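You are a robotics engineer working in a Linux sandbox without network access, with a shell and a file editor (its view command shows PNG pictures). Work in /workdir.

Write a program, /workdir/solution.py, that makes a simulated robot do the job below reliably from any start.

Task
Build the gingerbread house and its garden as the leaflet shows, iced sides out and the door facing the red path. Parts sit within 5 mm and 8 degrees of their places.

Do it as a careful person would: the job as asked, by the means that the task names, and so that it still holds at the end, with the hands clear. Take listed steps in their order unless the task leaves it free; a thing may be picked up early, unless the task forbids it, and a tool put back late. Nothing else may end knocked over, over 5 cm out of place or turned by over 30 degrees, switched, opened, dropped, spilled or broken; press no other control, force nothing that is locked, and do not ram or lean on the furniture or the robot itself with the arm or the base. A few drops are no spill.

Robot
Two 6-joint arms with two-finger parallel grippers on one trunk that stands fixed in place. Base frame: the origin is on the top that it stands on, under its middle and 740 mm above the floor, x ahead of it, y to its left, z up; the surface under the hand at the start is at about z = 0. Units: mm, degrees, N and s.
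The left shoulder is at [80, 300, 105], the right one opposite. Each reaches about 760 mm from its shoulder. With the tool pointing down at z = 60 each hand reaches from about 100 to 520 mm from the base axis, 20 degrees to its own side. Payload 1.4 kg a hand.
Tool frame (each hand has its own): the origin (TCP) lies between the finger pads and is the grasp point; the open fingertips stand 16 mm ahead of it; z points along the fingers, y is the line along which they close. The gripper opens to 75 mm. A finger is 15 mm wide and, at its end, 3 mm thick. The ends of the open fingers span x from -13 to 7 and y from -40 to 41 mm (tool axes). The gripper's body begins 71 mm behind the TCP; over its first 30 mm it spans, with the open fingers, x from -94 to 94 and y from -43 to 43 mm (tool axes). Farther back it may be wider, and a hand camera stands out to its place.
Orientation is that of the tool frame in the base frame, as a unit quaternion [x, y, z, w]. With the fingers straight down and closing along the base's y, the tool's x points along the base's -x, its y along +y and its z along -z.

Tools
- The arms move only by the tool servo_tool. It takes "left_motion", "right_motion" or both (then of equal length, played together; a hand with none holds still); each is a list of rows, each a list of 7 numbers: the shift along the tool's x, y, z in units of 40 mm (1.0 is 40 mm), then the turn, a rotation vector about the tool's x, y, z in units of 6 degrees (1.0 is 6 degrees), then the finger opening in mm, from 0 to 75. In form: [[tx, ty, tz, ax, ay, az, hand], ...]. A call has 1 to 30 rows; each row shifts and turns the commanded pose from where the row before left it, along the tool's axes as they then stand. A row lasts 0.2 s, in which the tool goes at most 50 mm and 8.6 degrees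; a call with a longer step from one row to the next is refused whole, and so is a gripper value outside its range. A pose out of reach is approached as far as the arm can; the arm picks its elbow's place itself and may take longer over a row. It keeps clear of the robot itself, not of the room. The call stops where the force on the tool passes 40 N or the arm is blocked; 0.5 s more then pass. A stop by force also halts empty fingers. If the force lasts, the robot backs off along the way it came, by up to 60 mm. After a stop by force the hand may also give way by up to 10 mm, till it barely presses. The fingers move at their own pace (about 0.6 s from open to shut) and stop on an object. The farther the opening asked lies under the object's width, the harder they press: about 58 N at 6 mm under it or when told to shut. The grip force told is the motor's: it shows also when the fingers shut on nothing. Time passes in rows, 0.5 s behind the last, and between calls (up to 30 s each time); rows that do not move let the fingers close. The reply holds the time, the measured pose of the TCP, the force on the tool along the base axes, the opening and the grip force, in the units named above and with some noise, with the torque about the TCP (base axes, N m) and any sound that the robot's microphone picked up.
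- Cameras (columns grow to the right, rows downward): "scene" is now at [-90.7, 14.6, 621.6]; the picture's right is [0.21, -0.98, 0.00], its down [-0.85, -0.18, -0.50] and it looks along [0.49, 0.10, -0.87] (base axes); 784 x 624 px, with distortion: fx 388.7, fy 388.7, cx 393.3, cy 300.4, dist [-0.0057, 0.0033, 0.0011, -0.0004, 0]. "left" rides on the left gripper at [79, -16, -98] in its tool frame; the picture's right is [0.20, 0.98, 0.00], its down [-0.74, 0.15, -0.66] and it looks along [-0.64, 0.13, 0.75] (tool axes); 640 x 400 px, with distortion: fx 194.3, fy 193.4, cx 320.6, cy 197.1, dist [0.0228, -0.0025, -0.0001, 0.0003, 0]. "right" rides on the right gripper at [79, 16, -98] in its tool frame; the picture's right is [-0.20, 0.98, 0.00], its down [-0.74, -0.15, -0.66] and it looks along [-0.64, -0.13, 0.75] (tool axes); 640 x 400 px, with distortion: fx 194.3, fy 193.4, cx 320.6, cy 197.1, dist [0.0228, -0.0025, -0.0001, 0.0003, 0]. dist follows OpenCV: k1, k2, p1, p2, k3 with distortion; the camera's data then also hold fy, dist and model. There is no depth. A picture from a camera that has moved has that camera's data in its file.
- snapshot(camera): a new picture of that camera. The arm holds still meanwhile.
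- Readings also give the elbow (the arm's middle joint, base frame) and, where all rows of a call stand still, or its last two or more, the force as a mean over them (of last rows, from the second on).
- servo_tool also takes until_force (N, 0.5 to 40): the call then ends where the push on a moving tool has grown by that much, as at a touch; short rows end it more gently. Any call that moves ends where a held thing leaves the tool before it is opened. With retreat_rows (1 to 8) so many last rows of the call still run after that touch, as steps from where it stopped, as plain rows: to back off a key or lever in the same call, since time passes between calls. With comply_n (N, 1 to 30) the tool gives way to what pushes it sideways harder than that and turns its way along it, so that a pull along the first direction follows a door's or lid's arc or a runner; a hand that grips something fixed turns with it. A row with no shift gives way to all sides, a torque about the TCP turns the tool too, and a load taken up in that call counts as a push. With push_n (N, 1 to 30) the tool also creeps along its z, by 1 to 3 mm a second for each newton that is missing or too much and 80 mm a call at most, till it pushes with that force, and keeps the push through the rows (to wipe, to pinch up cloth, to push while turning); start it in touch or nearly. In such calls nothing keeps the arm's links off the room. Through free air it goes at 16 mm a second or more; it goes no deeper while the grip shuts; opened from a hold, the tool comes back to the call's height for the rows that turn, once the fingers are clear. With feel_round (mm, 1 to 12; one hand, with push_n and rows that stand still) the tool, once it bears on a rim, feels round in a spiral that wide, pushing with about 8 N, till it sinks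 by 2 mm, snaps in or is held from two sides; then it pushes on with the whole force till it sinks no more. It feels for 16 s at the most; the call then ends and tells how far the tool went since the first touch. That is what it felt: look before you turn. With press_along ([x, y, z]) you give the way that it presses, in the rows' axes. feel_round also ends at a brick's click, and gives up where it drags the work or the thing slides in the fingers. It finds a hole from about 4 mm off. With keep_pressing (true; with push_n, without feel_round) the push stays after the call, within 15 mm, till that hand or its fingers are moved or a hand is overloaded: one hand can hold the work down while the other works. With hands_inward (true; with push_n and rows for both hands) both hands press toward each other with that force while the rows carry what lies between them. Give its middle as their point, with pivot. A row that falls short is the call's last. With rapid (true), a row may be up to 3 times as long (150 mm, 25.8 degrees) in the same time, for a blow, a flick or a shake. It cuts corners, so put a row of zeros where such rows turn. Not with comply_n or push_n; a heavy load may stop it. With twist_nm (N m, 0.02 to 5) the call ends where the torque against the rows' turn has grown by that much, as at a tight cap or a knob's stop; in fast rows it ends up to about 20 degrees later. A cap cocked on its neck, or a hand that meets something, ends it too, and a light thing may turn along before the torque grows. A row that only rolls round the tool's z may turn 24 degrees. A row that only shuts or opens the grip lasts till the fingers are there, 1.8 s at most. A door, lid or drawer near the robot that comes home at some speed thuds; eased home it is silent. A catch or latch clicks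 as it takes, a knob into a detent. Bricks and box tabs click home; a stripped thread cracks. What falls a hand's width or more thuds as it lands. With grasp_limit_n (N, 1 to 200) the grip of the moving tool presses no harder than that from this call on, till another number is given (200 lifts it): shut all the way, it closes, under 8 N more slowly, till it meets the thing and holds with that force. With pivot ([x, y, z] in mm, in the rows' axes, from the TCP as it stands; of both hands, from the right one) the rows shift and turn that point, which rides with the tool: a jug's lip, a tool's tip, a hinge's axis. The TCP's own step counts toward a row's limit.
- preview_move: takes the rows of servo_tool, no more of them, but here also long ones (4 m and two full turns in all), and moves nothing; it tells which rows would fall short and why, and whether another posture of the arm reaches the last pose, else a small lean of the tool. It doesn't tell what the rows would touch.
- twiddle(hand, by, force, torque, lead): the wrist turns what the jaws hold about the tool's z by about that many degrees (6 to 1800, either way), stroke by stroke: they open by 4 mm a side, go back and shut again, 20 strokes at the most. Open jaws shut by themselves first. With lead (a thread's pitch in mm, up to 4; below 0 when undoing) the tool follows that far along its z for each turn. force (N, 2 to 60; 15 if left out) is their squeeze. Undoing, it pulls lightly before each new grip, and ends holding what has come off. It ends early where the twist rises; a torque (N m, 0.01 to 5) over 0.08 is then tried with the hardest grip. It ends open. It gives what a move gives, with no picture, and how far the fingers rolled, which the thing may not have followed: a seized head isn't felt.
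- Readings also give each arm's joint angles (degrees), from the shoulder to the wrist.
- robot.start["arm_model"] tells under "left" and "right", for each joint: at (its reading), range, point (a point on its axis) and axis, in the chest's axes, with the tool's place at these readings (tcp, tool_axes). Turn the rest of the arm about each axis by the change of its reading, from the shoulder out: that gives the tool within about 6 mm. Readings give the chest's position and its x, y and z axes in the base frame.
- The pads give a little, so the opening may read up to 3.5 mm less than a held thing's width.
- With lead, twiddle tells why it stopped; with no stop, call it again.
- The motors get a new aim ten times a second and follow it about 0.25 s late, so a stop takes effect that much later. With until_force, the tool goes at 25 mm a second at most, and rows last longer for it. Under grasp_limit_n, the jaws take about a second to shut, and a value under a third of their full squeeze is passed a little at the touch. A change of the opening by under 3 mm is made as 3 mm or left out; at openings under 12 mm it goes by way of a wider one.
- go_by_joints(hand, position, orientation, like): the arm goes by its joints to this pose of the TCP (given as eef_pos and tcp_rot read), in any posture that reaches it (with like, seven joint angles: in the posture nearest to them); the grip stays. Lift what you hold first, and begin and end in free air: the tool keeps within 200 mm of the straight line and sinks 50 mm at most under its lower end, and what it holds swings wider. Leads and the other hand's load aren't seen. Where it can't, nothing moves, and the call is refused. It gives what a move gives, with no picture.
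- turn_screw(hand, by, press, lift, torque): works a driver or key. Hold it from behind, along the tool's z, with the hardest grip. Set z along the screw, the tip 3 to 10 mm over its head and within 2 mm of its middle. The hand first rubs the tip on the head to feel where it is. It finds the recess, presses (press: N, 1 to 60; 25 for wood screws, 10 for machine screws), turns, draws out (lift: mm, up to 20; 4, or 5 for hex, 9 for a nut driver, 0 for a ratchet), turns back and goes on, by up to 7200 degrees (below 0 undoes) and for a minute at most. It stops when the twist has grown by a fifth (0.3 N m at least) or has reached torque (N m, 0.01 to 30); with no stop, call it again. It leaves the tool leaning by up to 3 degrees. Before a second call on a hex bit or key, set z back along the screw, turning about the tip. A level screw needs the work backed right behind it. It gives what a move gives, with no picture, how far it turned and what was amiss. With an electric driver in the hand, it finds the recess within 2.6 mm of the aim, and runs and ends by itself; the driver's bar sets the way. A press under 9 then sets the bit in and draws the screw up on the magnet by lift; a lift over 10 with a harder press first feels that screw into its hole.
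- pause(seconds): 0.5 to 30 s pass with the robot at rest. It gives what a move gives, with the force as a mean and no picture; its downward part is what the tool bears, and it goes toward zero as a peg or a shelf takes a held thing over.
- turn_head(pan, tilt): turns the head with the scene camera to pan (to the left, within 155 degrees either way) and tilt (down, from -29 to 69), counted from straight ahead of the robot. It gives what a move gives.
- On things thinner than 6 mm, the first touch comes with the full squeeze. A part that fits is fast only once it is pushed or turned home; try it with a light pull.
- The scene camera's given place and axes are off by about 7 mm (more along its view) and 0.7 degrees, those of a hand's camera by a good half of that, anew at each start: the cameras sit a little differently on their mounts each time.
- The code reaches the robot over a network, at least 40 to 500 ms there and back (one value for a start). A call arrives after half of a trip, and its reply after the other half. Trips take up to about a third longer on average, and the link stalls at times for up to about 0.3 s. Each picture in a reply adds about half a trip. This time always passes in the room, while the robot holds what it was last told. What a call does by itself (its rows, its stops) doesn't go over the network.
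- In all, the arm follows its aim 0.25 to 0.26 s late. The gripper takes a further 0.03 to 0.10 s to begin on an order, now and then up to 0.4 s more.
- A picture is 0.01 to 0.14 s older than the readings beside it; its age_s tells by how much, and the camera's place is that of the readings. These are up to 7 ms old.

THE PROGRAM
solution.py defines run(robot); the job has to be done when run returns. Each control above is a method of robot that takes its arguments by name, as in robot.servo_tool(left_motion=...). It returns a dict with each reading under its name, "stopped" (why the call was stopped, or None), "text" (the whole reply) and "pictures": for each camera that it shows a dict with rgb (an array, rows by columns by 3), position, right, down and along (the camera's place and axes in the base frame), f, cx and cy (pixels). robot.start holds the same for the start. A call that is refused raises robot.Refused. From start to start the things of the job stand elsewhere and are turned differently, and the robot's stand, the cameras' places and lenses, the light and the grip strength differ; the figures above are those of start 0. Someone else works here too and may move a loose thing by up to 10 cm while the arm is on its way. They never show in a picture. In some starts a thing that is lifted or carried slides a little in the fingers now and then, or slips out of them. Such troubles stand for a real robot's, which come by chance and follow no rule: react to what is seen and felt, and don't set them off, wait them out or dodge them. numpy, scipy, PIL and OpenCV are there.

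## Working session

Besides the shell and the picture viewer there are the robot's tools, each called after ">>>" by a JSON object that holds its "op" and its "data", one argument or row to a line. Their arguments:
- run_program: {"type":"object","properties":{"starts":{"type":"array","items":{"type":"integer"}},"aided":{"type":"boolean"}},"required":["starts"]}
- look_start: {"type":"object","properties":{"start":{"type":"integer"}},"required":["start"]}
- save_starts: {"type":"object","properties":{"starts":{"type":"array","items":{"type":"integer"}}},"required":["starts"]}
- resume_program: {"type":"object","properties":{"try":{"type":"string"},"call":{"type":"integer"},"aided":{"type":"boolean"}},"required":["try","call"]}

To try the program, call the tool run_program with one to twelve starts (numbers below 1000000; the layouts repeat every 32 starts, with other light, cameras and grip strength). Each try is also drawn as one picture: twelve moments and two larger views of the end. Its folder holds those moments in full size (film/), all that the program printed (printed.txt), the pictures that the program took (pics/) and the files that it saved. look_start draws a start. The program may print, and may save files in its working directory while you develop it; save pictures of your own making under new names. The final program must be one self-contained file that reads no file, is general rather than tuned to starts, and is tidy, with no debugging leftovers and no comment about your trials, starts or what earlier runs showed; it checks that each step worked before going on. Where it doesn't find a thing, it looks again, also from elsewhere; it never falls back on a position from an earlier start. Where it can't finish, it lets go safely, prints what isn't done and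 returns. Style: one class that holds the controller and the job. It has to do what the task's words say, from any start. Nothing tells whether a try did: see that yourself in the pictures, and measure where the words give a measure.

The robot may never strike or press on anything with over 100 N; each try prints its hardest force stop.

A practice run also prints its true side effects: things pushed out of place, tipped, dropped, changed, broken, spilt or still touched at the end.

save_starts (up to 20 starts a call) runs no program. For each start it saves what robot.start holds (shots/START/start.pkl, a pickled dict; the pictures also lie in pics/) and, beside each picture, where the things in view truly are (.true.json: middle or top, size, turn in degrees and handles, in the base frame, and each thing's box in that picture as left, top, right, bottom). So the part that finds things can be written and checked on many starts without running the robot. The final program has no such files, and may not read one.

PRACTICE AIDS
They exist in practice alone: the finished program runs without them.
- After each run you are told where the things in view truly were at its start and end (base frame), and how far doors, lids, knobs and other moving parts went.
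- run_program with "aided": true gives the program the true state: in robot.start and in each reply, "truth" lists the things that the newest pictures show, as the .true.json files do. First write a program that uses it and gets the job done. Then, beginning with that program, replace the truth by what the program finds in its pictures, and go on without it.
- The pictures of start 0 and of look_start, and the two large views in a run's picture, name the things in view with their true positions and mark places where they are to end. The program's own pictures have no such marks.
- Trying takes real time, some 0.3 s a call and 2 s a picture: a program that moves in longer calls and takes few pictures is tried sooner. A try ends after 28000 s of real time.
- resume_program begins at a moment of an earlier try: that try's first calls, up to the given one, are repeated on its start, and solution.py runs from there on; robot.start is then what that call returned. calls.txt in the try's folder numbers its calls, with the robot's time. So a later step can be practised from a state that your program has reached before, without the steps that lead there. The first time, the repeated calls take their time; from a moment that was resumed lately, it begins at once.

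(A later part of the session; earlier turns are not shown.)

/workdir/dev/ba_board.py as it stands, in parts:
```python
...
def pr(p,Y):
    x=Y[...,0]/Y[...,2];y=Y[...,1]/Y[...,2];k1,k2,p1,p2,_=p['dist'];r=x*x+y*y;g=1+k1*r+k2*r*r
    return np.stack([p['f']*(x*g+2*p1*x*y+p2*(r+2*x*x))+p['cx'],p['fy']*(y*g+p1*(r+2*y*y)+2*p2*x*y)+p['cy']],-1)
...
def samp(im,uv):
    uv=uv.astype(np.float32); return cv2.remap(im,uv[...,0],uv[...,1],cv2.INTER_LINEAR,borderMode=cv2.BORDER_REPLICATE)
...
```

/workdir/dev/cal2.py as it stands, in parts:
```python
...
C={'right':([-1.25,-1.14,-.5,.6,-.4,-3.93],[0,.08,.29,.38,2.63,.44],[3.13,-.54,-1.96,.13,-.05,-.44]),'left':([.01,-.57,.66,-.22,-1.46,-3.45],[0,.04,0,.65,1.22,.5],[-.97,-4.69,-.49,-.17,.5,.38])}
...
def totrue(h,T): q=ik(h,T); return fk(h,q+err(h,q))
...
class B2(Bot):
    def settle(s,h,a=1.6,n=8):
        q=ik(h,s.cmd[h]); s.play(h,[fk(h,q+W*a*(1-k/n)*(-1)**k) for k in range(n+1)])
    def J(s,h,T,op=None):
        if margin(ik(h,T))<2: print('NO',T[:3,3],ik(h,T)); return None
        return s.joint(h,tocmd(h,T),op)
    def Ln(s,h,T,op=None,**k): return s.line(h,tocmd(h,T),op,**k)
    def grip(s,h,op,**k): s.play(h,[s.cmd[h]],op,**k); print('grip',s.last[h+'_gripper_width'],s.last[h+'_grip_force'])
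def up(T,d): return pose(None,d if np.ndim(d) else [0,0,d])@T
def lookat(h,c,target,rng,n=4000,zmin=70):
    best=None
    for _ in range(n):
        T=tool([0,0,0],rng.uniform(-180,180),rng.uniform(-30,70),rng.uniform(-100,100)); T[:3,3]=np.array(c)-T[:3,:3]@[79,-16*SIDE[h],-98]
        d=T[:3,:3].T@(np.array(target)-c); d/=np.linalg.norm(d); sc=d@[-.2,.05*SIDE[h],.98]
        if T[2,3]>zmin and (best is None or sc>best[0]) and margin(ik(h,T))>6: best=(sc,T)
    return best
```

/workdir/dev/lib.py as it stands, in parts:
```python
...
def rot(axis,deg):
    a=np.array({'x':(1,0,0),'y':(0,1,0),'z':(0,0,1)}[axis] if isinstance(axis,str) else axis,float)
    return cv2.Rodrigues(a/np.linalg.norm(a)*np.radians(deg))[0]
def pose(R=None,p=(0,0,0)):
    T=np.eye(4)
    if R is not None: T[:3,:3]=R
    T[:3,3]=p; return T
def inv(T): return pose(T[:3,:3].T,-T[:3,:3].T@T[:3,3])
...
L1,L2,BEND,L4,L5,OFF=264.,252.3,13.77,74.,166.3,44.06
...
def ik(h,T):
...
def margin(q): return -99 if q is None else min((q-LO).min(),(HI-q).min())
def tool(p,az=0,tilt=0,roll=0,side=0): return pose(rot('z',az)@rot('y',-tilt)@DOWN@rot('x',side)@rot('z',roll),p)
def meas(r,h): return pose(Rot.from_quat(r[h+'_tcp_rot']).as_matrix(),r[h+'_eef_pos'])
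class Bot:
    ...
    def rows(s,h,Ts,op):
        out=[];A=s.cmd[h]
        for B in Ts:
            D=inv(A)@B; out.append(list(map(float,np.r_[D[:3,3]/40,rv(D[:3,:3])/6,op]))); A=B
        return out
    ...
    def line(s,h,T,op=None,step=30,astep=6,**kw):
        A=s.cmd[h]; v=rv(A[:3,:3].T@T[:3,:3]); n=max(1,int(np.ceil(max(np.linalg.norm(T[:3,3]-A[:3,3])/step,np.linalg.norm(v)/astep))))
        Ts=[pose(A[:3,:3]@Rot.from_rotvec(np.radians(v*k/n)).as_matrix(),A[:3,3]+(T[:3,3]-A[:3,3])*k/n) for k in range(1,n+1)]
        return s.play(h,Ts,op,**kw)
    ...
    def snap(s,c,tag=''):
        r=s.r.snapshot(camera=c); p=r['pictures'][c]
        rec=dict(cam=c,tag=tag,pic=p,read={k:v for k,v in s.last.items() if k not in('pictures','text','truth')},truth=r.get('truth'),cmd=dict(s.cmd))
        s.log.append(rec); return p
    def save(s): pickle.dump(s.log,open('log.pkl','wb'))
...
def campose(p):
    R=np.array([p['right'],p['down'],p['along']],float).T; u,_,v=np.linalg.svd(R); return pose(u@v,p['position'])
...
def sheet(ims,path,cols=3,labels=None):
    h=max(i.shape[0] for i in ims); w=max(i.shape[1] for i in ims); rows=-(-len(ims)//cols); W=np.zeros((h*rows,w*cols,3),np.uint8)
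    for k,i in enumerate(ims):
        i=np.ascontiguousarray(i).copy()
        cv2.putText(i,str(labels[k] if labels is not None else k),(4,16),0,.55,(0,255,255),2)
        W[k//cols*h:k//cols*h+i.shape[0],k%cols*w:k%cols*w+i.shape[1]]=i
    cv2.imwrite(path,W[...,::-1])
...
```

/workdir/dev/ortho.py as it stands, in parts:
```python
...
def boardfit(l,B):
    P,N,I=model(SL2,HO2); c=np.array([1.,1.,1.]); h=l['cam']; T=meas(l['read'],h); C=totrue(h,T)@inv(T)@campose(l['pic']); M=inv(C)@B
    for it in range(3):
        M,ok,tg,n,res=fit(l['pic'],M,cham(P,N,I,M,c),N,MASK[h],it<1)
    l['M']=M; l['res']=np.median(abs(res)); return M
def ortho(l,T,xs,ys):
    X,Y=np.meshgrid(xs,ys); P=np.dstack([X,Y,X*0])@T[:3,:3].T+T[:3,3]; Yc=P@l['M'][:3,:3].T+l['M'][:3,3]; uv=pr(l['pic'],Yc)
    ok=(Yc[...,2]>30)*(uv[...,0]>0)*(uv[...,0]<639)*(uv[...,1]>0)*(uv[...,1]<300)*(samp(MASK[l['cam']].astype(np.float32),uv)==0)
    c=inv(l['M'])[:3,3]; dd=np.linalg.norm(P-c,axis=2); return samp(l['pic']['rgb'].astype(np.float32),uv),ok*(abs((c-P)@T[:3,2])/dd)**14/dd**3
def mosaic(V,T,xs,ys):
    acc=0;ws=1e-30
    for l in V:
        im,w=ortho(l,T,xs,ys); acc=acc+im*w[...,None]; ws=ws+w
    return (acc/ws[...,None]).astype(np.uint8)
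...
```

```bash
cd /workdir/dev; python - <<'E'
import re
s=open('cal2.py').read()
s=re.sub(r"C=\{.*\n","C={'right':([-.37,.25,-.55,.91,-.34,-4.11],[0,.01,.06,.84,1.98,-2.29],[3.36,-1.02,-2.07,.13,-.07,-.4]),'left':([-.48,.01,1.18,-.22,-1.39,-3.32],[0,.02,-.17,.56,1.26,.28],[-1.05,-3.66,-1.98,-.17,.48,.4])}\n",s)
s+='''def truecam(l):
    h=l['cam']; T=meas(l['read'],h); m=np.array(C[h][2]); return totrue(h,T)@inv(T)@campose(l['pic'])@pose(Rot.from_rotvec(np.radians(m[3:])).as_matrix(),m[:3])
'''
open('cal2.py','w').write(s)
E
python - <<'E'
from ba_board import *
from cal2 import *
L=pickle.load(open('../runs/011_start2/log.pkl','rb')); ims=[]
for i,ax,off in ((0,1,-18),(4,1,-18),(6,0,-20)):
    l=L[i]; T=totrue('left',meas(l['read'],'left')); Cc=truecam(l); print(inv(T)@Cc[:,3],l['read']['left_gripper_width'],ik('left',T))
    a,z=np.meshgrid(np.arange(-130,130,.5),np.arange(-260,40,.5)); off*=-np.sign((inv(T)@Cc[:,3])[ax])
    P=np.dstack([a,a*0+off,z]) if ax else np.dstack([a*0+off,a,z]); M=inv(Cc)@T
    im=samp(l['pic']['rgb'],pr(l['pic'],P@M[:3,:3].T+M[:3,3])); im=(255*(im/255)**.7).astype(np.uint8)
    for k in range(-120,130,20): im[::4,(k+130)*2]=(255,0,0) if k==0 else (0,255,0)
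    for k in range(-260,40,20): im[(k+260)*2,::4]=(255,0,0) if k==0 else (0,255,0)
    ims.append(im)
sheet(ims,'../pics/a.png',3)
E
```

```text
[  54.21 -258.84 -120.83    1.  ] 29.9 [-49.87  18.37  73.28  71.73 -18.77 -46.54]
[ -34.09 -277.23  -80.71    1.  ] 74.8 [-48.65  14.85  78.45  64.67 -11.5  -25.59]
[-257.63  -61.22 -119.31    1.  ] 30.2 [-58.39  21.4   73.07  71.79 -20.34  33.16]
```

View /workdir/pics/a.png

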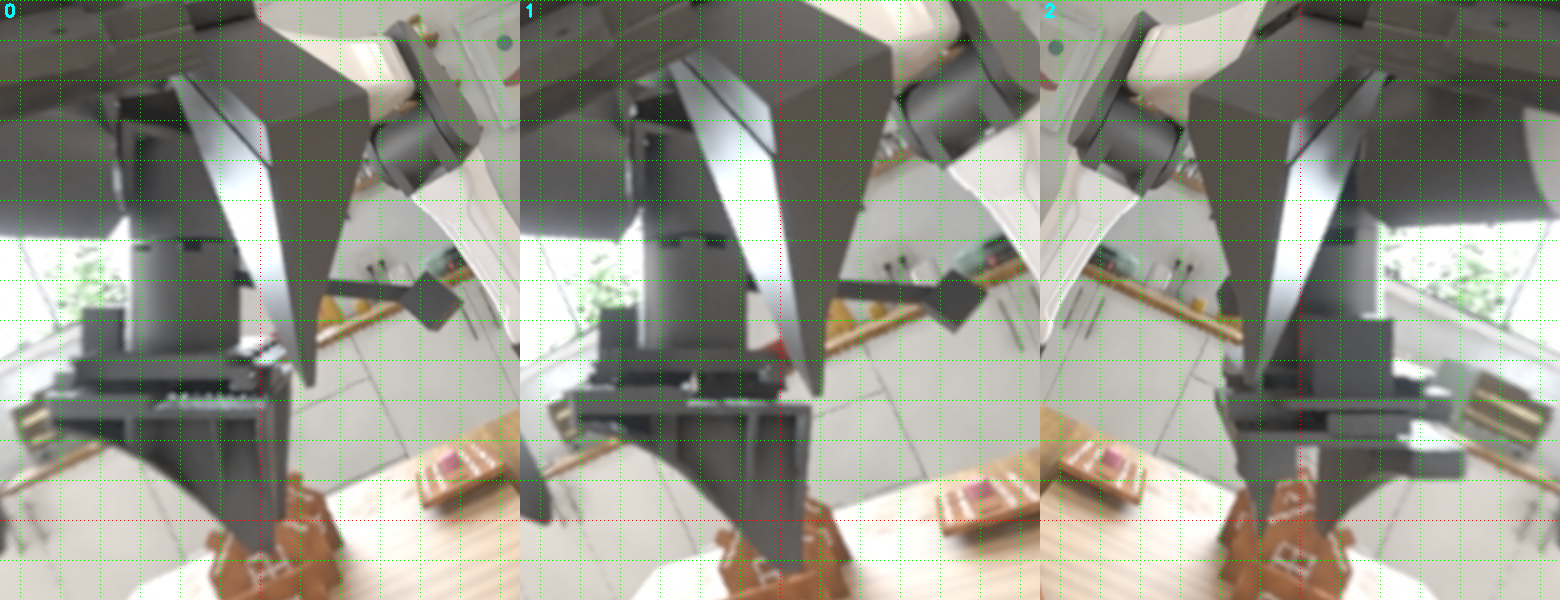

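```bash
cd /workdir/dev; python - <<'E'
from cal2 import *
L=pickle.load(open('../runs/007_start2/log.pkl','rb'))
for i,l in enumerate(L): print(i,l['cam'],l['tag'],l['read']['right_gripper_width'],end='; ')
V=[l for l in L if l['cam']=='right'][:6]
ims=[]
for l in [V[0],V[2],V[3],V[5]]:
    im=cv2.resize(l['pic']['rgb'][140:400,140:520],None,fx=2,fy=2,interpolation=cv2.INTER_CUBIC); im=(255*(im/255)**.6).astype(np.uint8)
    for k in range(160,520,40): im[::6,(k-140)*2]=(0,255,0)
    for k in range(160,400,40): im[(k-140)*2,::6]=(0,255,0)
    ims.append(im)
sheet(ims,'../pics/a.png',2)
E
```

```text
0 right ('open', 75) 75.1; 1 right ('open', 60) 60.0; 2 right ('open', 45) 44.9; 3 right ('open', 30) 29.9; 4 right ('open', 15) 15.1; 5 right ('open', 0) 0.0; 6 right ('open', 75) 75.1; 7 right fine 75.1; 8 right fine 75.1; 9 right fine 75.1; 10 right fine 75.1; 11 right fine 75.1; 12 right fine 75.1; 13 right fine 75.1; 14 right fine 75.1; 15 right fine 75.1; 16 right fine 75.1; 17 right fine 75.1; 18 right fine 75.1; 19 right fine 75.1; 20 right fine 75.1; 21 right fine 75.1; 22 right fine 75.1; 
```

View /workdir/pics/a.png

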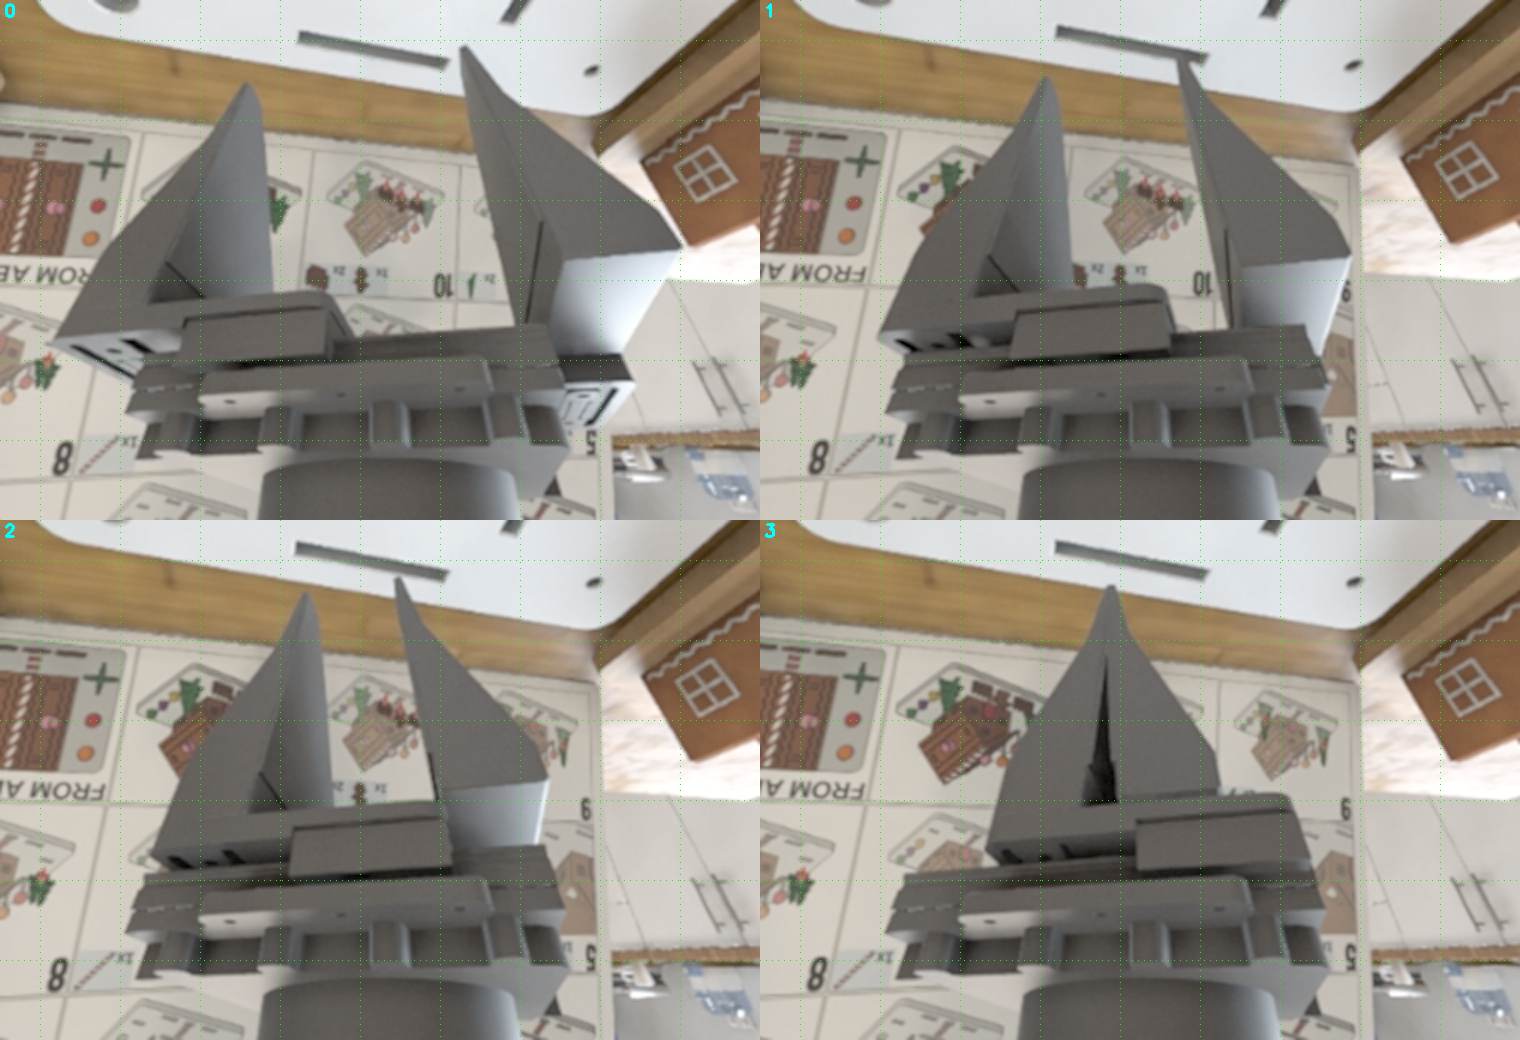

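```bash
cd /workdir/dev; python - <<'E'
from ba_board import *
from cal2 import *
L=pickle.load(open('../runs/007_start2/log.pkl','rb')); l=L[0]
X=inv(totrue('right',meas(l['read'],'right')))@truecam(l); print(X)
Wd=[75,45,30,0]
pts={'-tip':[(248,85),(287,77),(307,73),(348,66)],'-outbase':[(52,339),(118,338),(152,338),(225,333)],'-inbase':[(148,303),(212,295),(247,292),(323,285)],'-kink':[(105,255),None,None,(243,235)],
'+tip':[(464,46),(421,54),(398,57),(354,66)],'+kink1':[(503,95),(453,103),(427,106),(372,116)],'+kink2':[(662,213),(573,220),(535,227),(455,232)],'+outbase':[(681,246),(591,253),(548,260),(461,268)],'+inbase':[(565,260),(484,266),(443,272),None],
'-rack':[(182,320),(255,315),(293,311),(378,303)],'-rackend':[(325,293),(400,285),(440,281),(527,273)]}
for k,P in pts.items():
    s=1 if k[0]=='+' else -1
    def f(v): return np.concatenate([pr(l['pic'],(inv(X)@[v[0],s*(v[1]+w/2),v[2],1])[:3])-(140+(np.array(p)+.5)/2-.5) for w,p in zip(Wd,P) if p])
    o=least_squares(f,[0,0,0]); print(k,o.x,o.fun.std())
E
```

```text
[[ -0.2   -0.74  -0.64  79.5 ]
 [  0.98  -0.15  -0.13  20.75]
 [  0.    -0.66   0.76 -99.31]
 [  0.     0.     0.     1.  ]]
-tip [ 5.22 -0.2  15.1 ] 0.32199779589620237
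-outbase [  5.06  21.84 -69.41] 1.329084986666276
-inbase [  7.35   2.17 -63.68] 0.675113634453384
-kink [  1.72  24.95 -46.98] 0.6696523047573998
+tip [ 6.53  2.86 13.55] 0.3850388647108335
+kink1 [  5.03   8.9  -12.46] 0.7803698290768206
+kink2 [  8.24  25.07 -55.97] 0.5906494149539888
+outbase [  7.12  25.29 -62.33] 0.8149752132050858
+inbase [  4.64   6.68 -61.66] 0.4501432262187446
-rack [  9.95  -9.11 -69.19] 0.6139818342145185
-rackend [  7.38 -35.92 -65.01] 0.5363820996893967
```

```bash
cd /workdir
cat > solution.py <<'E'
import sys; sys.path.insert(0,'/workdir/dev')
from cal2 import *
import time
np.set_printoptions(precision=2,suppress=True,linewidth=170)
def run(robot):
    b=B2(robot); rng=np.random.default_rng(1); t0=time.time()
    b.line('left',tool([370,300,165],0,20)); b.line('left',tool([330,330,210],10,35))
    b.line('right',tool([170,-540,190],-58,25)); b.J('right',tool([300,-330,200],0,30))
    # how near may the hands come
    for tl,gap in ((45,40),(65,30)):
        b.J('left',tool([330,60,200],-90,tl),6); b.J('right',tool([330,-80,200],90,tl),6)
        A=b.cmd['right']; Ts=[up(A,[0,5.*k,0]) for k in range(1,31)]
        r=robot.preview_move(right_motion=b.rows('right',Ts,6)); print(tl,r['text'][:600])
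        b.Ln('right',tool([330,60-gap,200],90,tl),step=8); print(b.last['left_eef_pos'],b.last['right_eef_pos']); b.snap('scene','near'); b.snap('right','near')
        b.Ln('right',tool([330,-80,200],90,tl))
    b.J('right',tool([250,-400,220],0,30)); b.J('left',tool([330,200,210],-10,35))
    h='left'
    for name,(x,y,z),(px,py),F in (('wall',(419,76,60),(280,-100),12),('gable',(426,266,105),(280,-250),25)):
        G=tool([x-2,y-1,z],-2,25); b.J(h,up(G,80),30); b.Ln(h,up(G,35)); b.settle(h); b.snap(h,(name,'pre')); b.Ln(h,G,step=10); b.settle(h); b.snap(h,(name,'at'))
        b.grip(h,0,grasp_limit_n=F); b.snap(h,(name,'shut')); b.Ln(h,up(G,25),step=5); b.snap(h,(name,'lift')); b.Ln(h,up(G,70)); print(name,b.last[h+'_gripper_width'],b.last[h+'_grip_force'])
        if name=='gable': b.J(h,tool([330,260,200],-20,30)); b.J(h,tool([280,50,220],-40,35))
        P=pose(rot('z',-50),[px,py+60*(name=='gable'),21])@pose(rot('x',-12))@pose(None,[0,0,z-5])@tool([0,0,0],0,35)@pose(rot('y',0))
        P=pose(rot('z',-50),[px,py+60*(name=='gable'),21])@pose(rot('x',-15))@pose(None,[0,0,z-5])@tool([0,0,0],0,25)
        b.J(h,up(P,40)); b.snap(h,(name,'over')); b.snap('scene',(name,'over')); b.Ln(h,P,step=10); b.grip(h,60); b.Ln(h,up(P,[-30,30,70])); b.snap('scene',name)
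        b.J(h,tool([300,150,200],-20,30))
    b.J(h,tool([300,330,210],0,35)); h='right'
    for c in ((290,-70,140),(300,-150,150),(260,-120,170),(330,-100,170)):
        for k in range(2):
            s,T=lookat(h,np.array(c)+rng.normal(size=3)*10,[c[0]+15,c[1]+15,20],rng,1000,60)
            b.J(h,T,75); b.snap(h,'flat')
    b.save(); print(time.time()-t0)
E
cd dev; python - <<'E'
from cal2 import *
for tl in (45,65): print(ik('left',tool([330,60,200],-90,tl)),ik('right',tool([330,-80,200],90,tl)),ik('right',tool([330,30,200],90,tl)))
for (x,y,z),(px,py) in (((419,76,60),(280,-100)),((426,266,105),(280,-190))):
    G=tool([x,y,z],-2,25); P=pose(rot('z',-50),[px,py,21])@pose(rot('x',-15))@pose(None,[0,0,z-5])@tool([0,0,0],0,25)
    print([margin(ik('left',T)) for T in (G,up(G,80),P,up(P,40),up(P,[-30,30,70]))])
E
```

```text
[-29.6291774    2.12686472  91.07689513  60.48915832  37.92633461
  51.18895845] [ 26.32062504   0.7445274   92.19278758  63.15048007 -39.33095154
 -55.02407881] [ 42.05318215  11.9237958   81.12733402  53.13389927 -31.67116111
 -38.09138001]
[-21.78340179  -6.00465729 109.64660916  37.84443062  57.30855134
  46.60105626] [ 18.03324926  -6.35902295 109.109604    43.67032713 -59.51785223
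 -52.39136175] [ 36.24025324   1.01817894 105.68624189  21.5614078  -46.96846105
 -29.96707164]
[np.float64(44.75439682095072), np.float64(26.81599239220732), np.float64(47.10379408014383), np.float64(38.305703059590144), np.float64(35.24530067411189)]
[np.float64(42.46720499169939), np.float64(24.02652456753212), np.float64(24.76433157885893), -99, np.float64(13.60768244338864)]
```

```bash
cd /workdir; sed -i "s/(280,-100),12/(315,-55),12/; s/(280,-250),25/(262,-240),25/; s/b.J(h,up(P,40))/b.J(h,up(P,22))/" solution.py
```

```text
(no output)
```

>>> {"op": "run_program", "data": {
  "starts": [2],
  "aided": true
}}

```text
start 2: the program ran to its end; ended at 119 s after 79 calls; force stops 0; side effects: none; picture: runs/012_start2/film.png
truly, at the start (base frame, mm): snow board middle [327.0, -120.0, 9.0], turned -92.0 degrees; front gable middle [426.0, 266.0, 68.0], turned -2.0 degrees; side wall middle [421.0, 140.0, 40.0], turned -2.0 degrees; roof panel middle [161.0, 89.0, 25.0], turned 31.0 degrees; lower tree half middle [457.0, -339.0, 39.0], turned 0.0 degrees; upper tree half middle [457.0, -467.0, 45.0], turned 0.0 degrees; garden fence middle [381.0, -339.0, 27.0], turned 0.0 degrees; back gable middle [424.0, 204.0, 68.0], turned -2.0 degrees; side wall middle [419.0, 76.0, 40.0], turned -2.0 degrees; roof panel middle [234.0, 312.0, 28.0], turned 178.0 degrees; lower tree half middle [457.0, -403.0, 39.0], turned 0.0 degrees; upper tree half middle [457.0, -531.0, 45.0], turned 0.0 degrees; garden fence middle [381.0, -403.0, 27.0], turned 0.0 degrees; gingerbread man middle [381.0, -467.0, 37.0], turned 0.0 degrees; candy stick middle [235.0, -435.0, 26.0], turned -90.0 degrees; red lollipop middle [490.0, -634.0, 8.0],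 turned 140.0 degrees
truly, at the end (base frame, mm): snow board middle [327.0, -120.0, 9.0], turned -92.0 degrees; front gable middle [310.0, -141.0, 26.0], turned -45.0 degrees; side wall middle [421.0, 140.0, 40.0], turned -2.0 degrees; roof panel middle [161.0, 89.0, 25.0], turned 31.0 degrees; upper tree half middle [457.0, -467.0, 45.0], turned 0.0 degrees; garden fence middle [381.0, -339.0, 27.0], turned 0.0 degrees; back gable middle [424.0, 204.0, 68.0], turned -2.0 degrees; side wall middle [324.0, -47.0, 21.0], turned -50.0 degrees; roof panel middle [234.0, 312.0, 28.0], turned 178.0 degrees; lower tree half middle [457.0, -403.0, 39.0], turned 0.0 degrees; upper tree half middle [457.0, -531.0, 45.0], turned 0.0 degrees; garden fence middle [381.0, -403.0, 27.0], turned 0.0 degrees; gingerbread man middle [381.0, -467.0, 37.0], turned 0.0 degrees; candy stick middle [235.0, -435.0, 26.0], turned -90.0 degrees; red lollipop middle [490.0, -634.0, 8.0], turned 140.0 degrees; orange lollipop middle [638.0, -536.0, 8.0], turned 64.0 degrees
45 every row is in reach
[334.1, 64.6, 204.0] [327.2, 12.9, 202.0]
65 every row is in reach
[333.6, 60.5, 201.9] [326.0, 28.9, 204.4]
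grip 5.5 12.0
wall 5.5 12.3
grip 60.0 0.5
grip 4.9 24.6
gable 4.9 24.7
grip 59.7 0.1
127.11201357841492
```

```bash
cd /workdir/dev; cat > o2.py <<'E'
from ortho import *
L=pickle.load(open('../runs/012_start2/log.pkl','rb')); B=pose(rot('z',-2.2),[324.6,-121,0]); V=[l for l in L if l['tag']=='flat']
ims=[l['pic']['rgb'][::-1,::-1] for l in L if l['cam']!='scene' and l['tag']!='flat']
sheet([cv2.resize(i[90:330,180:460],None,fx=1.4,fy=1.4) for i in ims],'../pics/b.png',4,[l['tag'] for l in L if l['cam']!='scene' and l['tag']!='flat'])
for l in V: boardfit(l,B); print(l['res'],inv(l['M'])[:3,3])
V=[l for l in V if l['res']<.45]; pickle.dump(V,open('flat2.pkl','wb'))
cv2.imwrite('../pics/a.png',mosaic(V,pose(rot('z',-45),[-10,-5,24.5]),np.arange(-110,70,.2),np.arange(130,-100,-.2))[...,::-1])
E
python o2.py
```

```text
0.20797806172360406 [-38.92  51.71 147.25]
0.23839791090548784 [-46.77  53.07 122.32]
0.20379688087248904 [-23.42 -21.12 153.12]
0.21254681530146785 [-20.63 -19.67 146.17]
0.24708449246094621 [-83.14  -2.32 175.65]
0.24517796848206852 [-58.09  17.78 178.22]
0.1977351175427005 [  9.23  15.92 175.16]
0.1597388366208201 [  2.14   4.35 160.8 ]
```

View /workdir/pics/a.png

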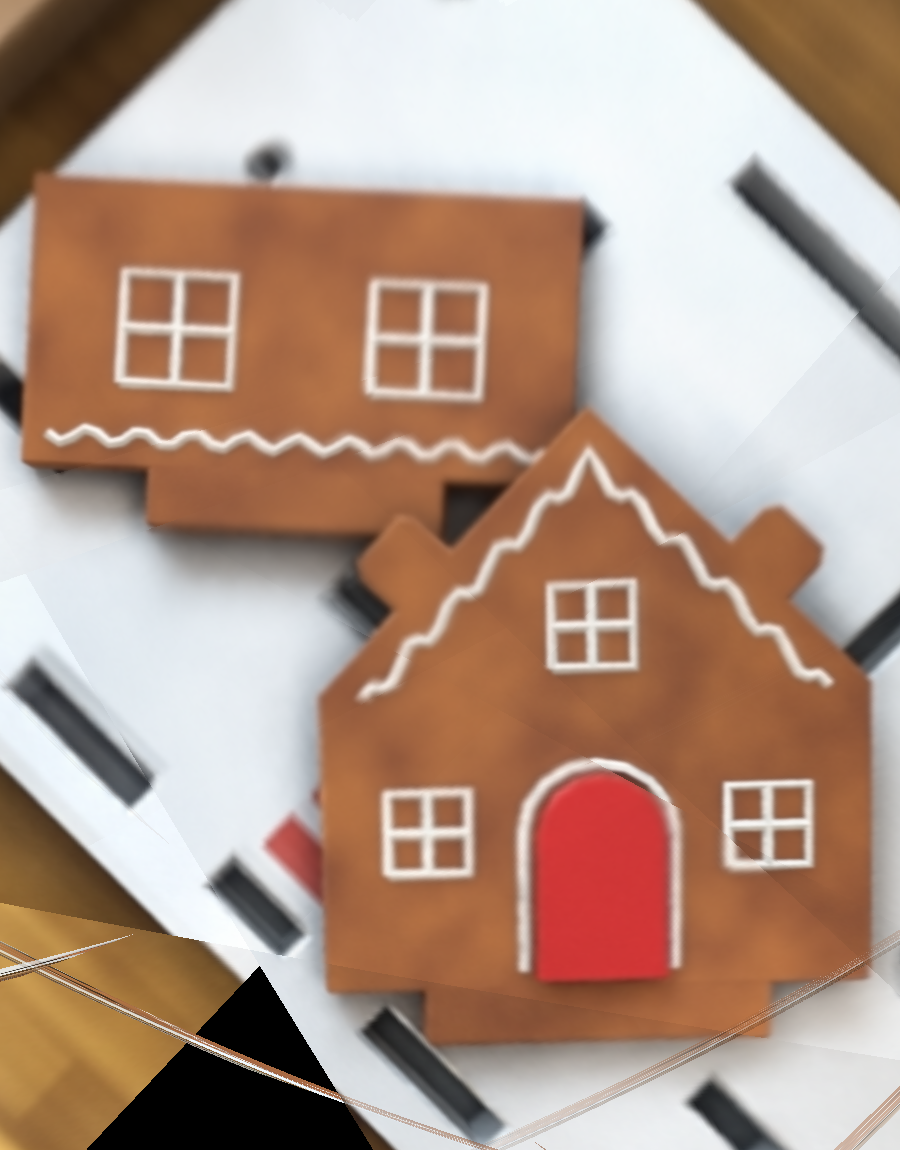

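View /workdir/pics/b.png

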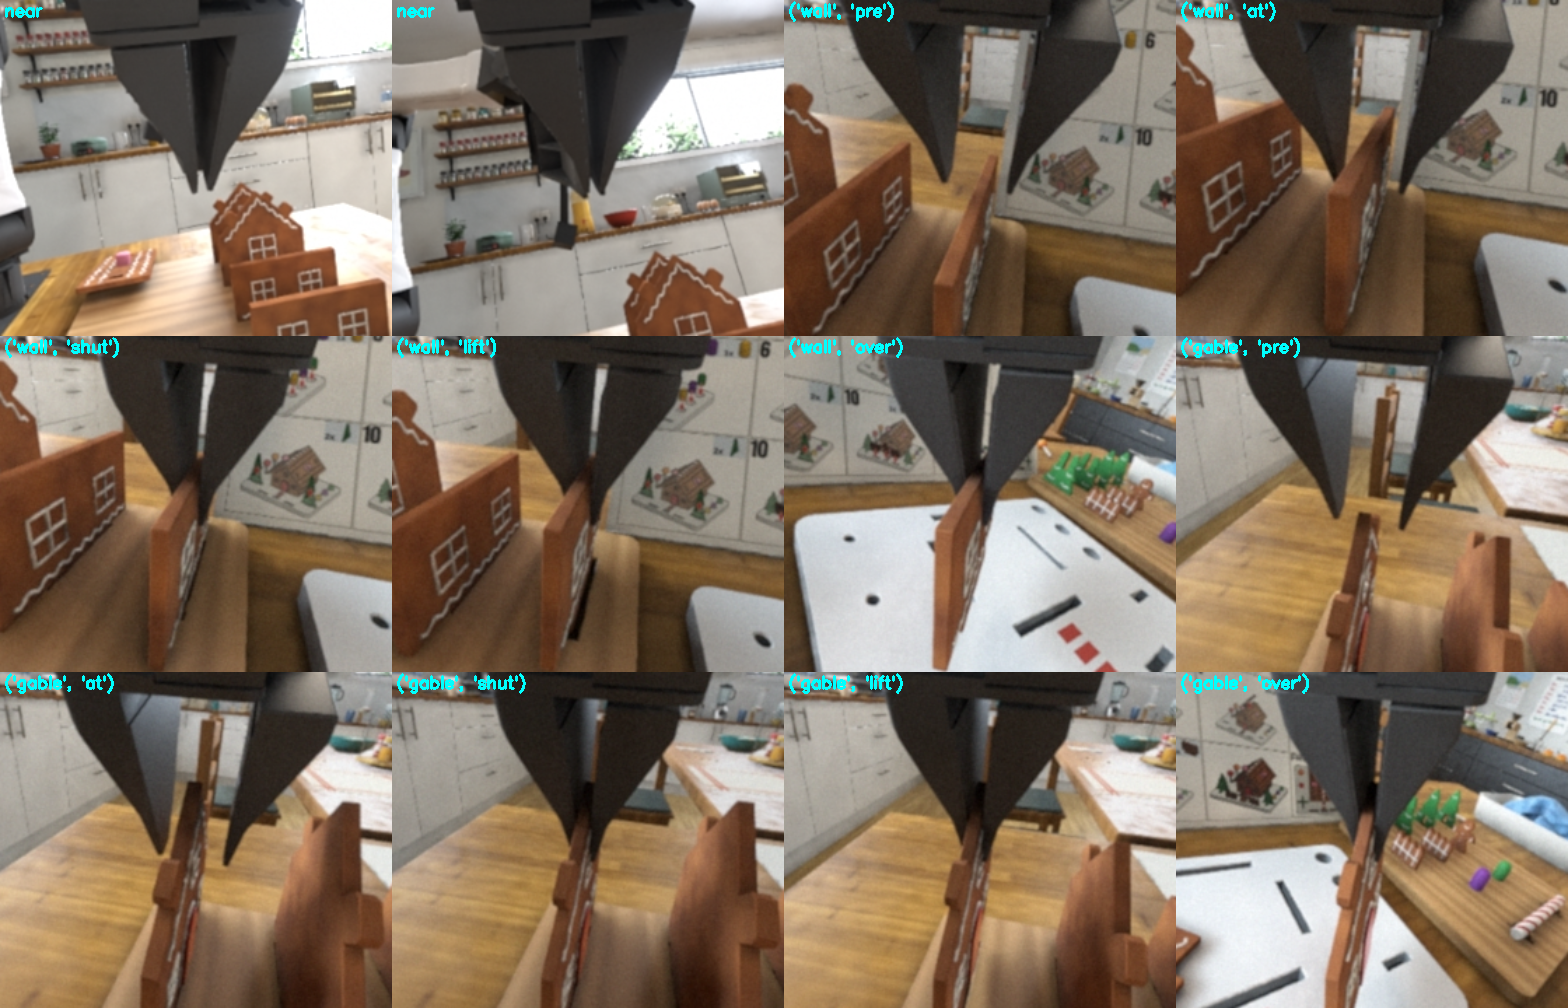

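```bash
cd /workdir
cd dev; python - <<'E'
from cal2 import *
L=pickle.load(open('../runs/006_start2/log.pkl','rb'))
I=list(range(27,48,1)); sheet([cv2.resize(L[i]['pic']['rgb'][:250,90:550][::-1,::-1],None,fx=.8,fy=.8) for i in I],'../pics/a.png',4,I)
E
```

```text
(no output)
```

View /workdir/pics/a.png

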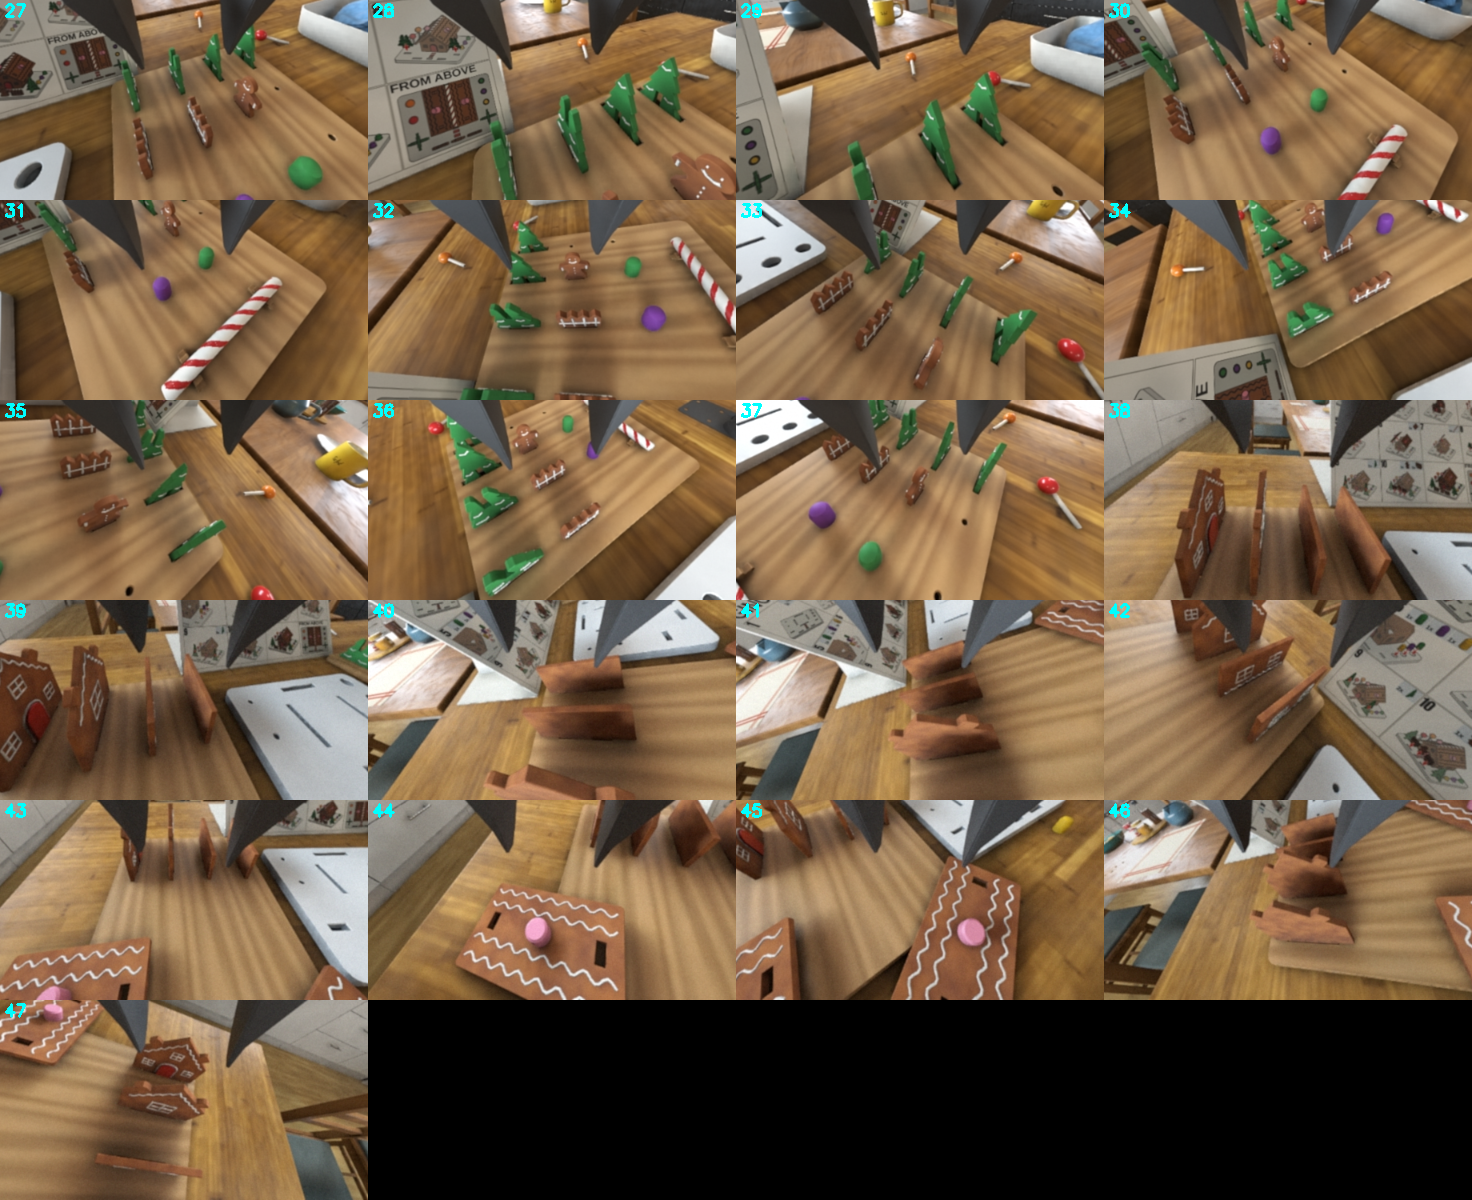

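```bash
cd /workdir/dev; python - <<'E'
from ba_board import *
from cal2 import *
L=pickle.load(open('../runs/006_start2/log.pkl','rb')); L2=pickle.load(open('flat.pkl','rb'))
def view(l,T,a,b,s,g=20):
    M=inv(truecam(l))@T if 'M' not in l else l['M']@inv(pose(rot('z',-2.2),[324.6,-121,0]))@T; x,y=np.meshgrid(np.arange(-a,a,1/s),np.arange(b,-b,-1/s))
    im=samp(l['pic']['rgb'],pr(l['pic'],np.dstack([x,y,x*0])@M[:3,:3].T+M[:3,3]))
    for k in range(-a//g*g+g,a,g): im[::6,int((k+a)*s)]=(0,255,255)
    for k in range(-b//g*g+g,b,g): im[int((b-k)*s),::6]=(0,255,255)
    return im
def face(l,c):
    z=truecam(l)[:3,3]-c; z/=np.linalg.norm(z); x=np.cross([0,0,1],z); x/=np.linalg.norm(x); print(np.degrees(np.arcsin(z[2]))); return pose(np.c_[x,np.cross(z,x),z],c)
A=[view(L[44],pose(rot('z',-2)@rot('x',-11),[232,311,28])@pose(None,[0,0,-6.3]),60,90,4),view(L[45],pose(rot('z',31)@rot('x',9),[159,88,25])@pose(None,[0,0,-6.3]),60,90,4)]
B=[view(L[37],face(L[37],[489,-635,10]),45,45,4,10),view(L[37],face(L[37],[303,-404,31]),22,22,8,10),view(L[30],face(L[30],[303,-404,31]),22,22,8,10),view(L[31],face(L[31],[233,-380,26]),45,45,4,10)]
B=[cv2.resize(b,(360,360)) for b in B]
cv2.imwrite('../pics/a.png',np.hstack(A+[np.vstack(B[:2]),np.vstack(B[2:])])[...,::-1])
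E
python - <<'E'
import json,glob
seen={}
for f in glob.glob('/workdir/shots/*/pics/*.true.json'):
    for t in json.load(open(f))['things']: seen.setdefault(t['name'],set()).add((tuple(t['size']),t['tilt'],t['centre'][2]))
for k,v in seen.items():
    if any(w in k for w in('lolli','gum','board','roof','tray')): print(k,sorted(v))
E
```

```text
39.16668992612129
59.10484851011555
75.64544404892146
89.1995934771311
snow board [((276.0, 212.0, 18.0), 0, 9.0)]
roof panel [((94.0, 158.0, 25.0), 0, 29.0), ((94.0, 158.0, 25.0), 0, 31.0), ((94.0, 158.0, 25.0), 1, 30.0), ((94.0, 158.0, 25.0), 7, 24.0), ((94.0, 158.0, 25.0), 9, 25.0), ((94.0, 158.0, 25.0), 9, 26.0), ((94.0, 158.0, 25.0), 10, 25.0), ((94.0, 158.0, 25.0), 10, 26.0), ((94.0, 158.0, 25.0), 10, 27.0), ((94.0, 158.0, 25.0), 11, 28.0), ((94.0, 158.0, 25.0), 12, 30.0), ((94.0, 158.0, 25.0), 13, 26.0)]
red lollipop [((25.0, 25.0, 68.0), 81, 8.0), ((25.0, 25.0, 68.0), 99, 15.0), ((25.0, 25.0, 68.0), 99, 16.0), ((25.0, 25.0, 68.0), 100, 16.0), ((25.0, 25.0, 68.0), 106, 18.0)]
```

View /workdir/pics/a.png

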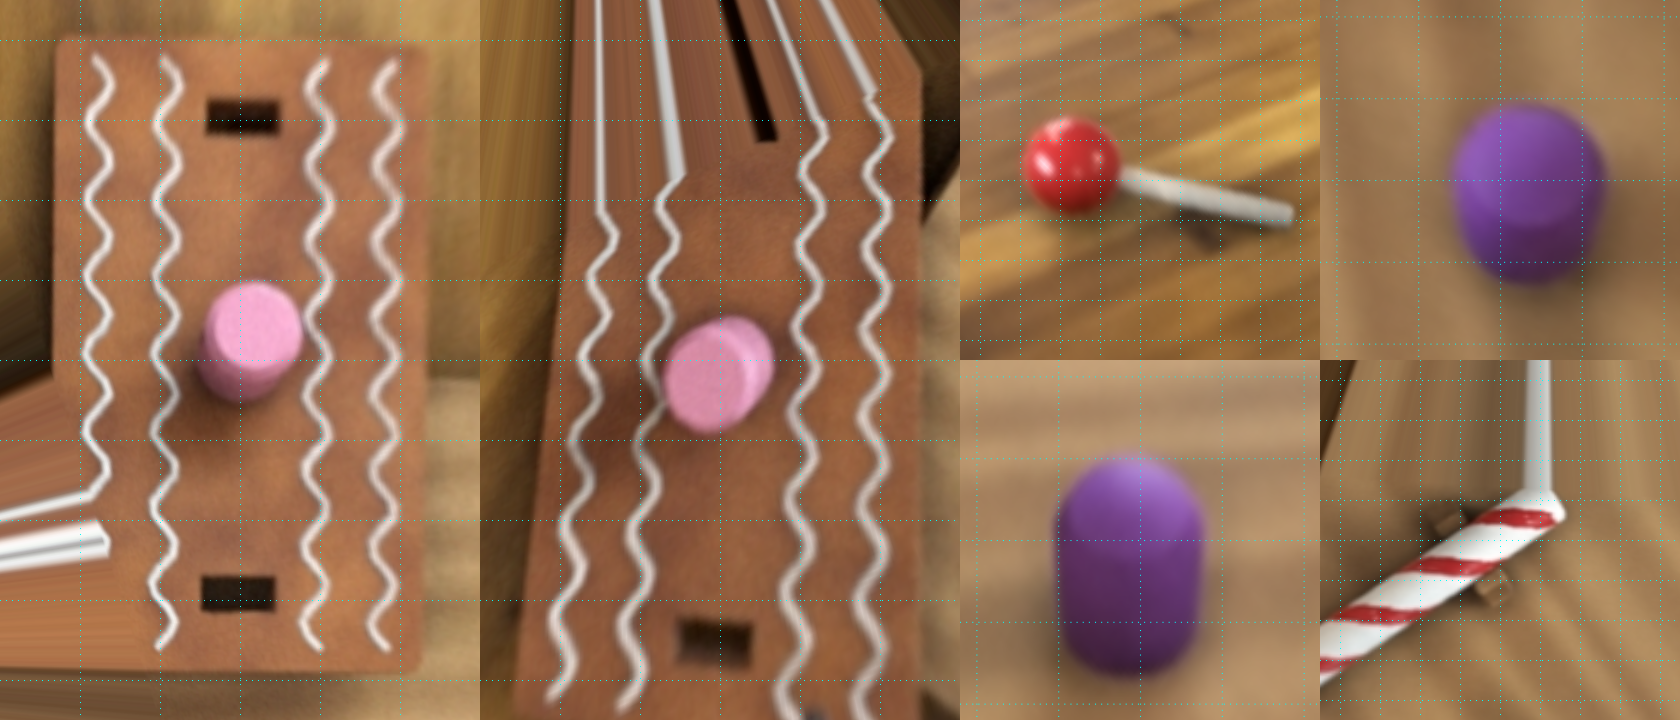

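```bash
cd /workdir
cd dev; python - <<'E'
from ba_board import *
ims=[]
for s in range(16):
    st=pickle.load(open(f'../shots/{s}/start.pkl','rb')); p=st['pictures']['scene']; T=json.load(open(f'../shots/{s}/pics/000_scene.true.json'))['things']
    sh=[t for t in T if t['name']=='candy stick']; sh=sh[0]['centre'][1]+135 if sh else 0
    print(s,sh,st['head pan, tilt'],[(t['name'][:7],*map(int,t['centre'][:2]),int(t['yaw'])) for t in T if 'gable' in t['name'] or 'wall' in t['name']])
    y,x=np.meshgrid(np.arange(780,-620,-3.)+sh,np.arange(720,-20,-3.)); Y=np.dstack([x,y,x*0+10]); M=inv(campose(p))
    ims.append(samp(p['rgb'],pr(p,Y@M[:3,:3].T+M[:3,3])))
sheet(ims,'../pics/a.png',4)
E
```

```text
0 0.0 [12.0, 59.9] [('front g', 387, 574, 3), ('side wa', 394, 448, 3), ('back ga', 391, 512, 3), ('side wa', 398, 384, 3)]
1 0.0 [16.4, 53.8] [('front g', 416, 550, -3), ('side wa', 409, 424, -3), ('back ga', 412, 488, -3), ('side wa', 405, 360, -3)]
2 -300.0 [-6.7, 53.8] [('front g', 426, 266, -2), ('side wa', 421, 140, -2), ('back ga', 424, 204, -2), ('side wa', 419, 76, -2)]
3 0.0 [23.6, 60.2] [('front g', 408, 548, 3), ('side wa', 414, 421, 3), ('back ga', 411, 485, 3), ('side wa', 417, 357, 3)]
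4 -300.0 [-11.7, 51.0] [('front g', 402, 274, -4), ('side wa', 392, 147, -4), ('back ga', 397, 211, -4), ('side wa', 387, 84, -4)]
5 -400.0 [-23.7, 56.1] [('front g', 422, 179, 1), ('side wa', 424, 53, 1), ('back ga', 423, 117, 1), ('side wa', 426, -11, 1)]
6 -50.0 [10.9, 61.7] [('front g', 406, 518, 0), ('side wa', 406, 391, 0), ('back ga', 406, 455, 0), ('side wa', 407, 327, 0)]
7 0.0 [13.1, 54.6] [('front g', 406, 562, -7), ('side wa', 391, 436, -7), ('back ga', 398, 500, -7), ('side wa', 383, 373, -7)]
8 0.0 [18.2, 61.3] [('front g', 425, 561, -5), ('side wa', 414, 434, -5), ('back ga', 419, 498, -5), ('side wa', 408, 371, -5)]
9 0.0 [20.4, 62.2] [('front g', 423, 558, 2), ('side wa', 427, 432, 2), ('back ga', 425, 496, 2), ('side wa', 429, 368, 2)]
10 0.0 [9.6, 59.2] [('front g', 401, 570, -2), ('side wa', 397, 443, -2), ('back ga', 399, 507, -2), ('side wa', 394, 379, -2)]
11 0.0 [21.9, 46.6] [('front g', 420, 539, 0), ('side wa', 419, 413, 0), ('back ga', 419, 477, 0), ('side wa', 419, 349, 0)]
12 0.0 [16.9, 56.2] [('front g', 402, 562, -5), ('side wa', 390, 436, -5), ('back ga', 396, 500, -5), ('side wa', 384, 372, -5)]
13 -300.0 [-3.5, 59.5] [('front g', 389, 260, 6), ('side wa', 402, 134, 6), ('back ga', 395, 197, 6), ('side wa', 409, 70, 6)]
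14 -300.0 [-15.8, 57.9] [('front g', 393, 283, 3), ('side wa', 399, 157, 3), ('back ga', 396, 221, 3), ('side wa', 402, 93, 3)]
15 -300.0 [-9.3, 58.8] [('front g', 409, 278, 5), ('side wa', 419, 152, 5), ('back ga', 414, 216, 5), ('side wa', 424, 88, 5)]
```

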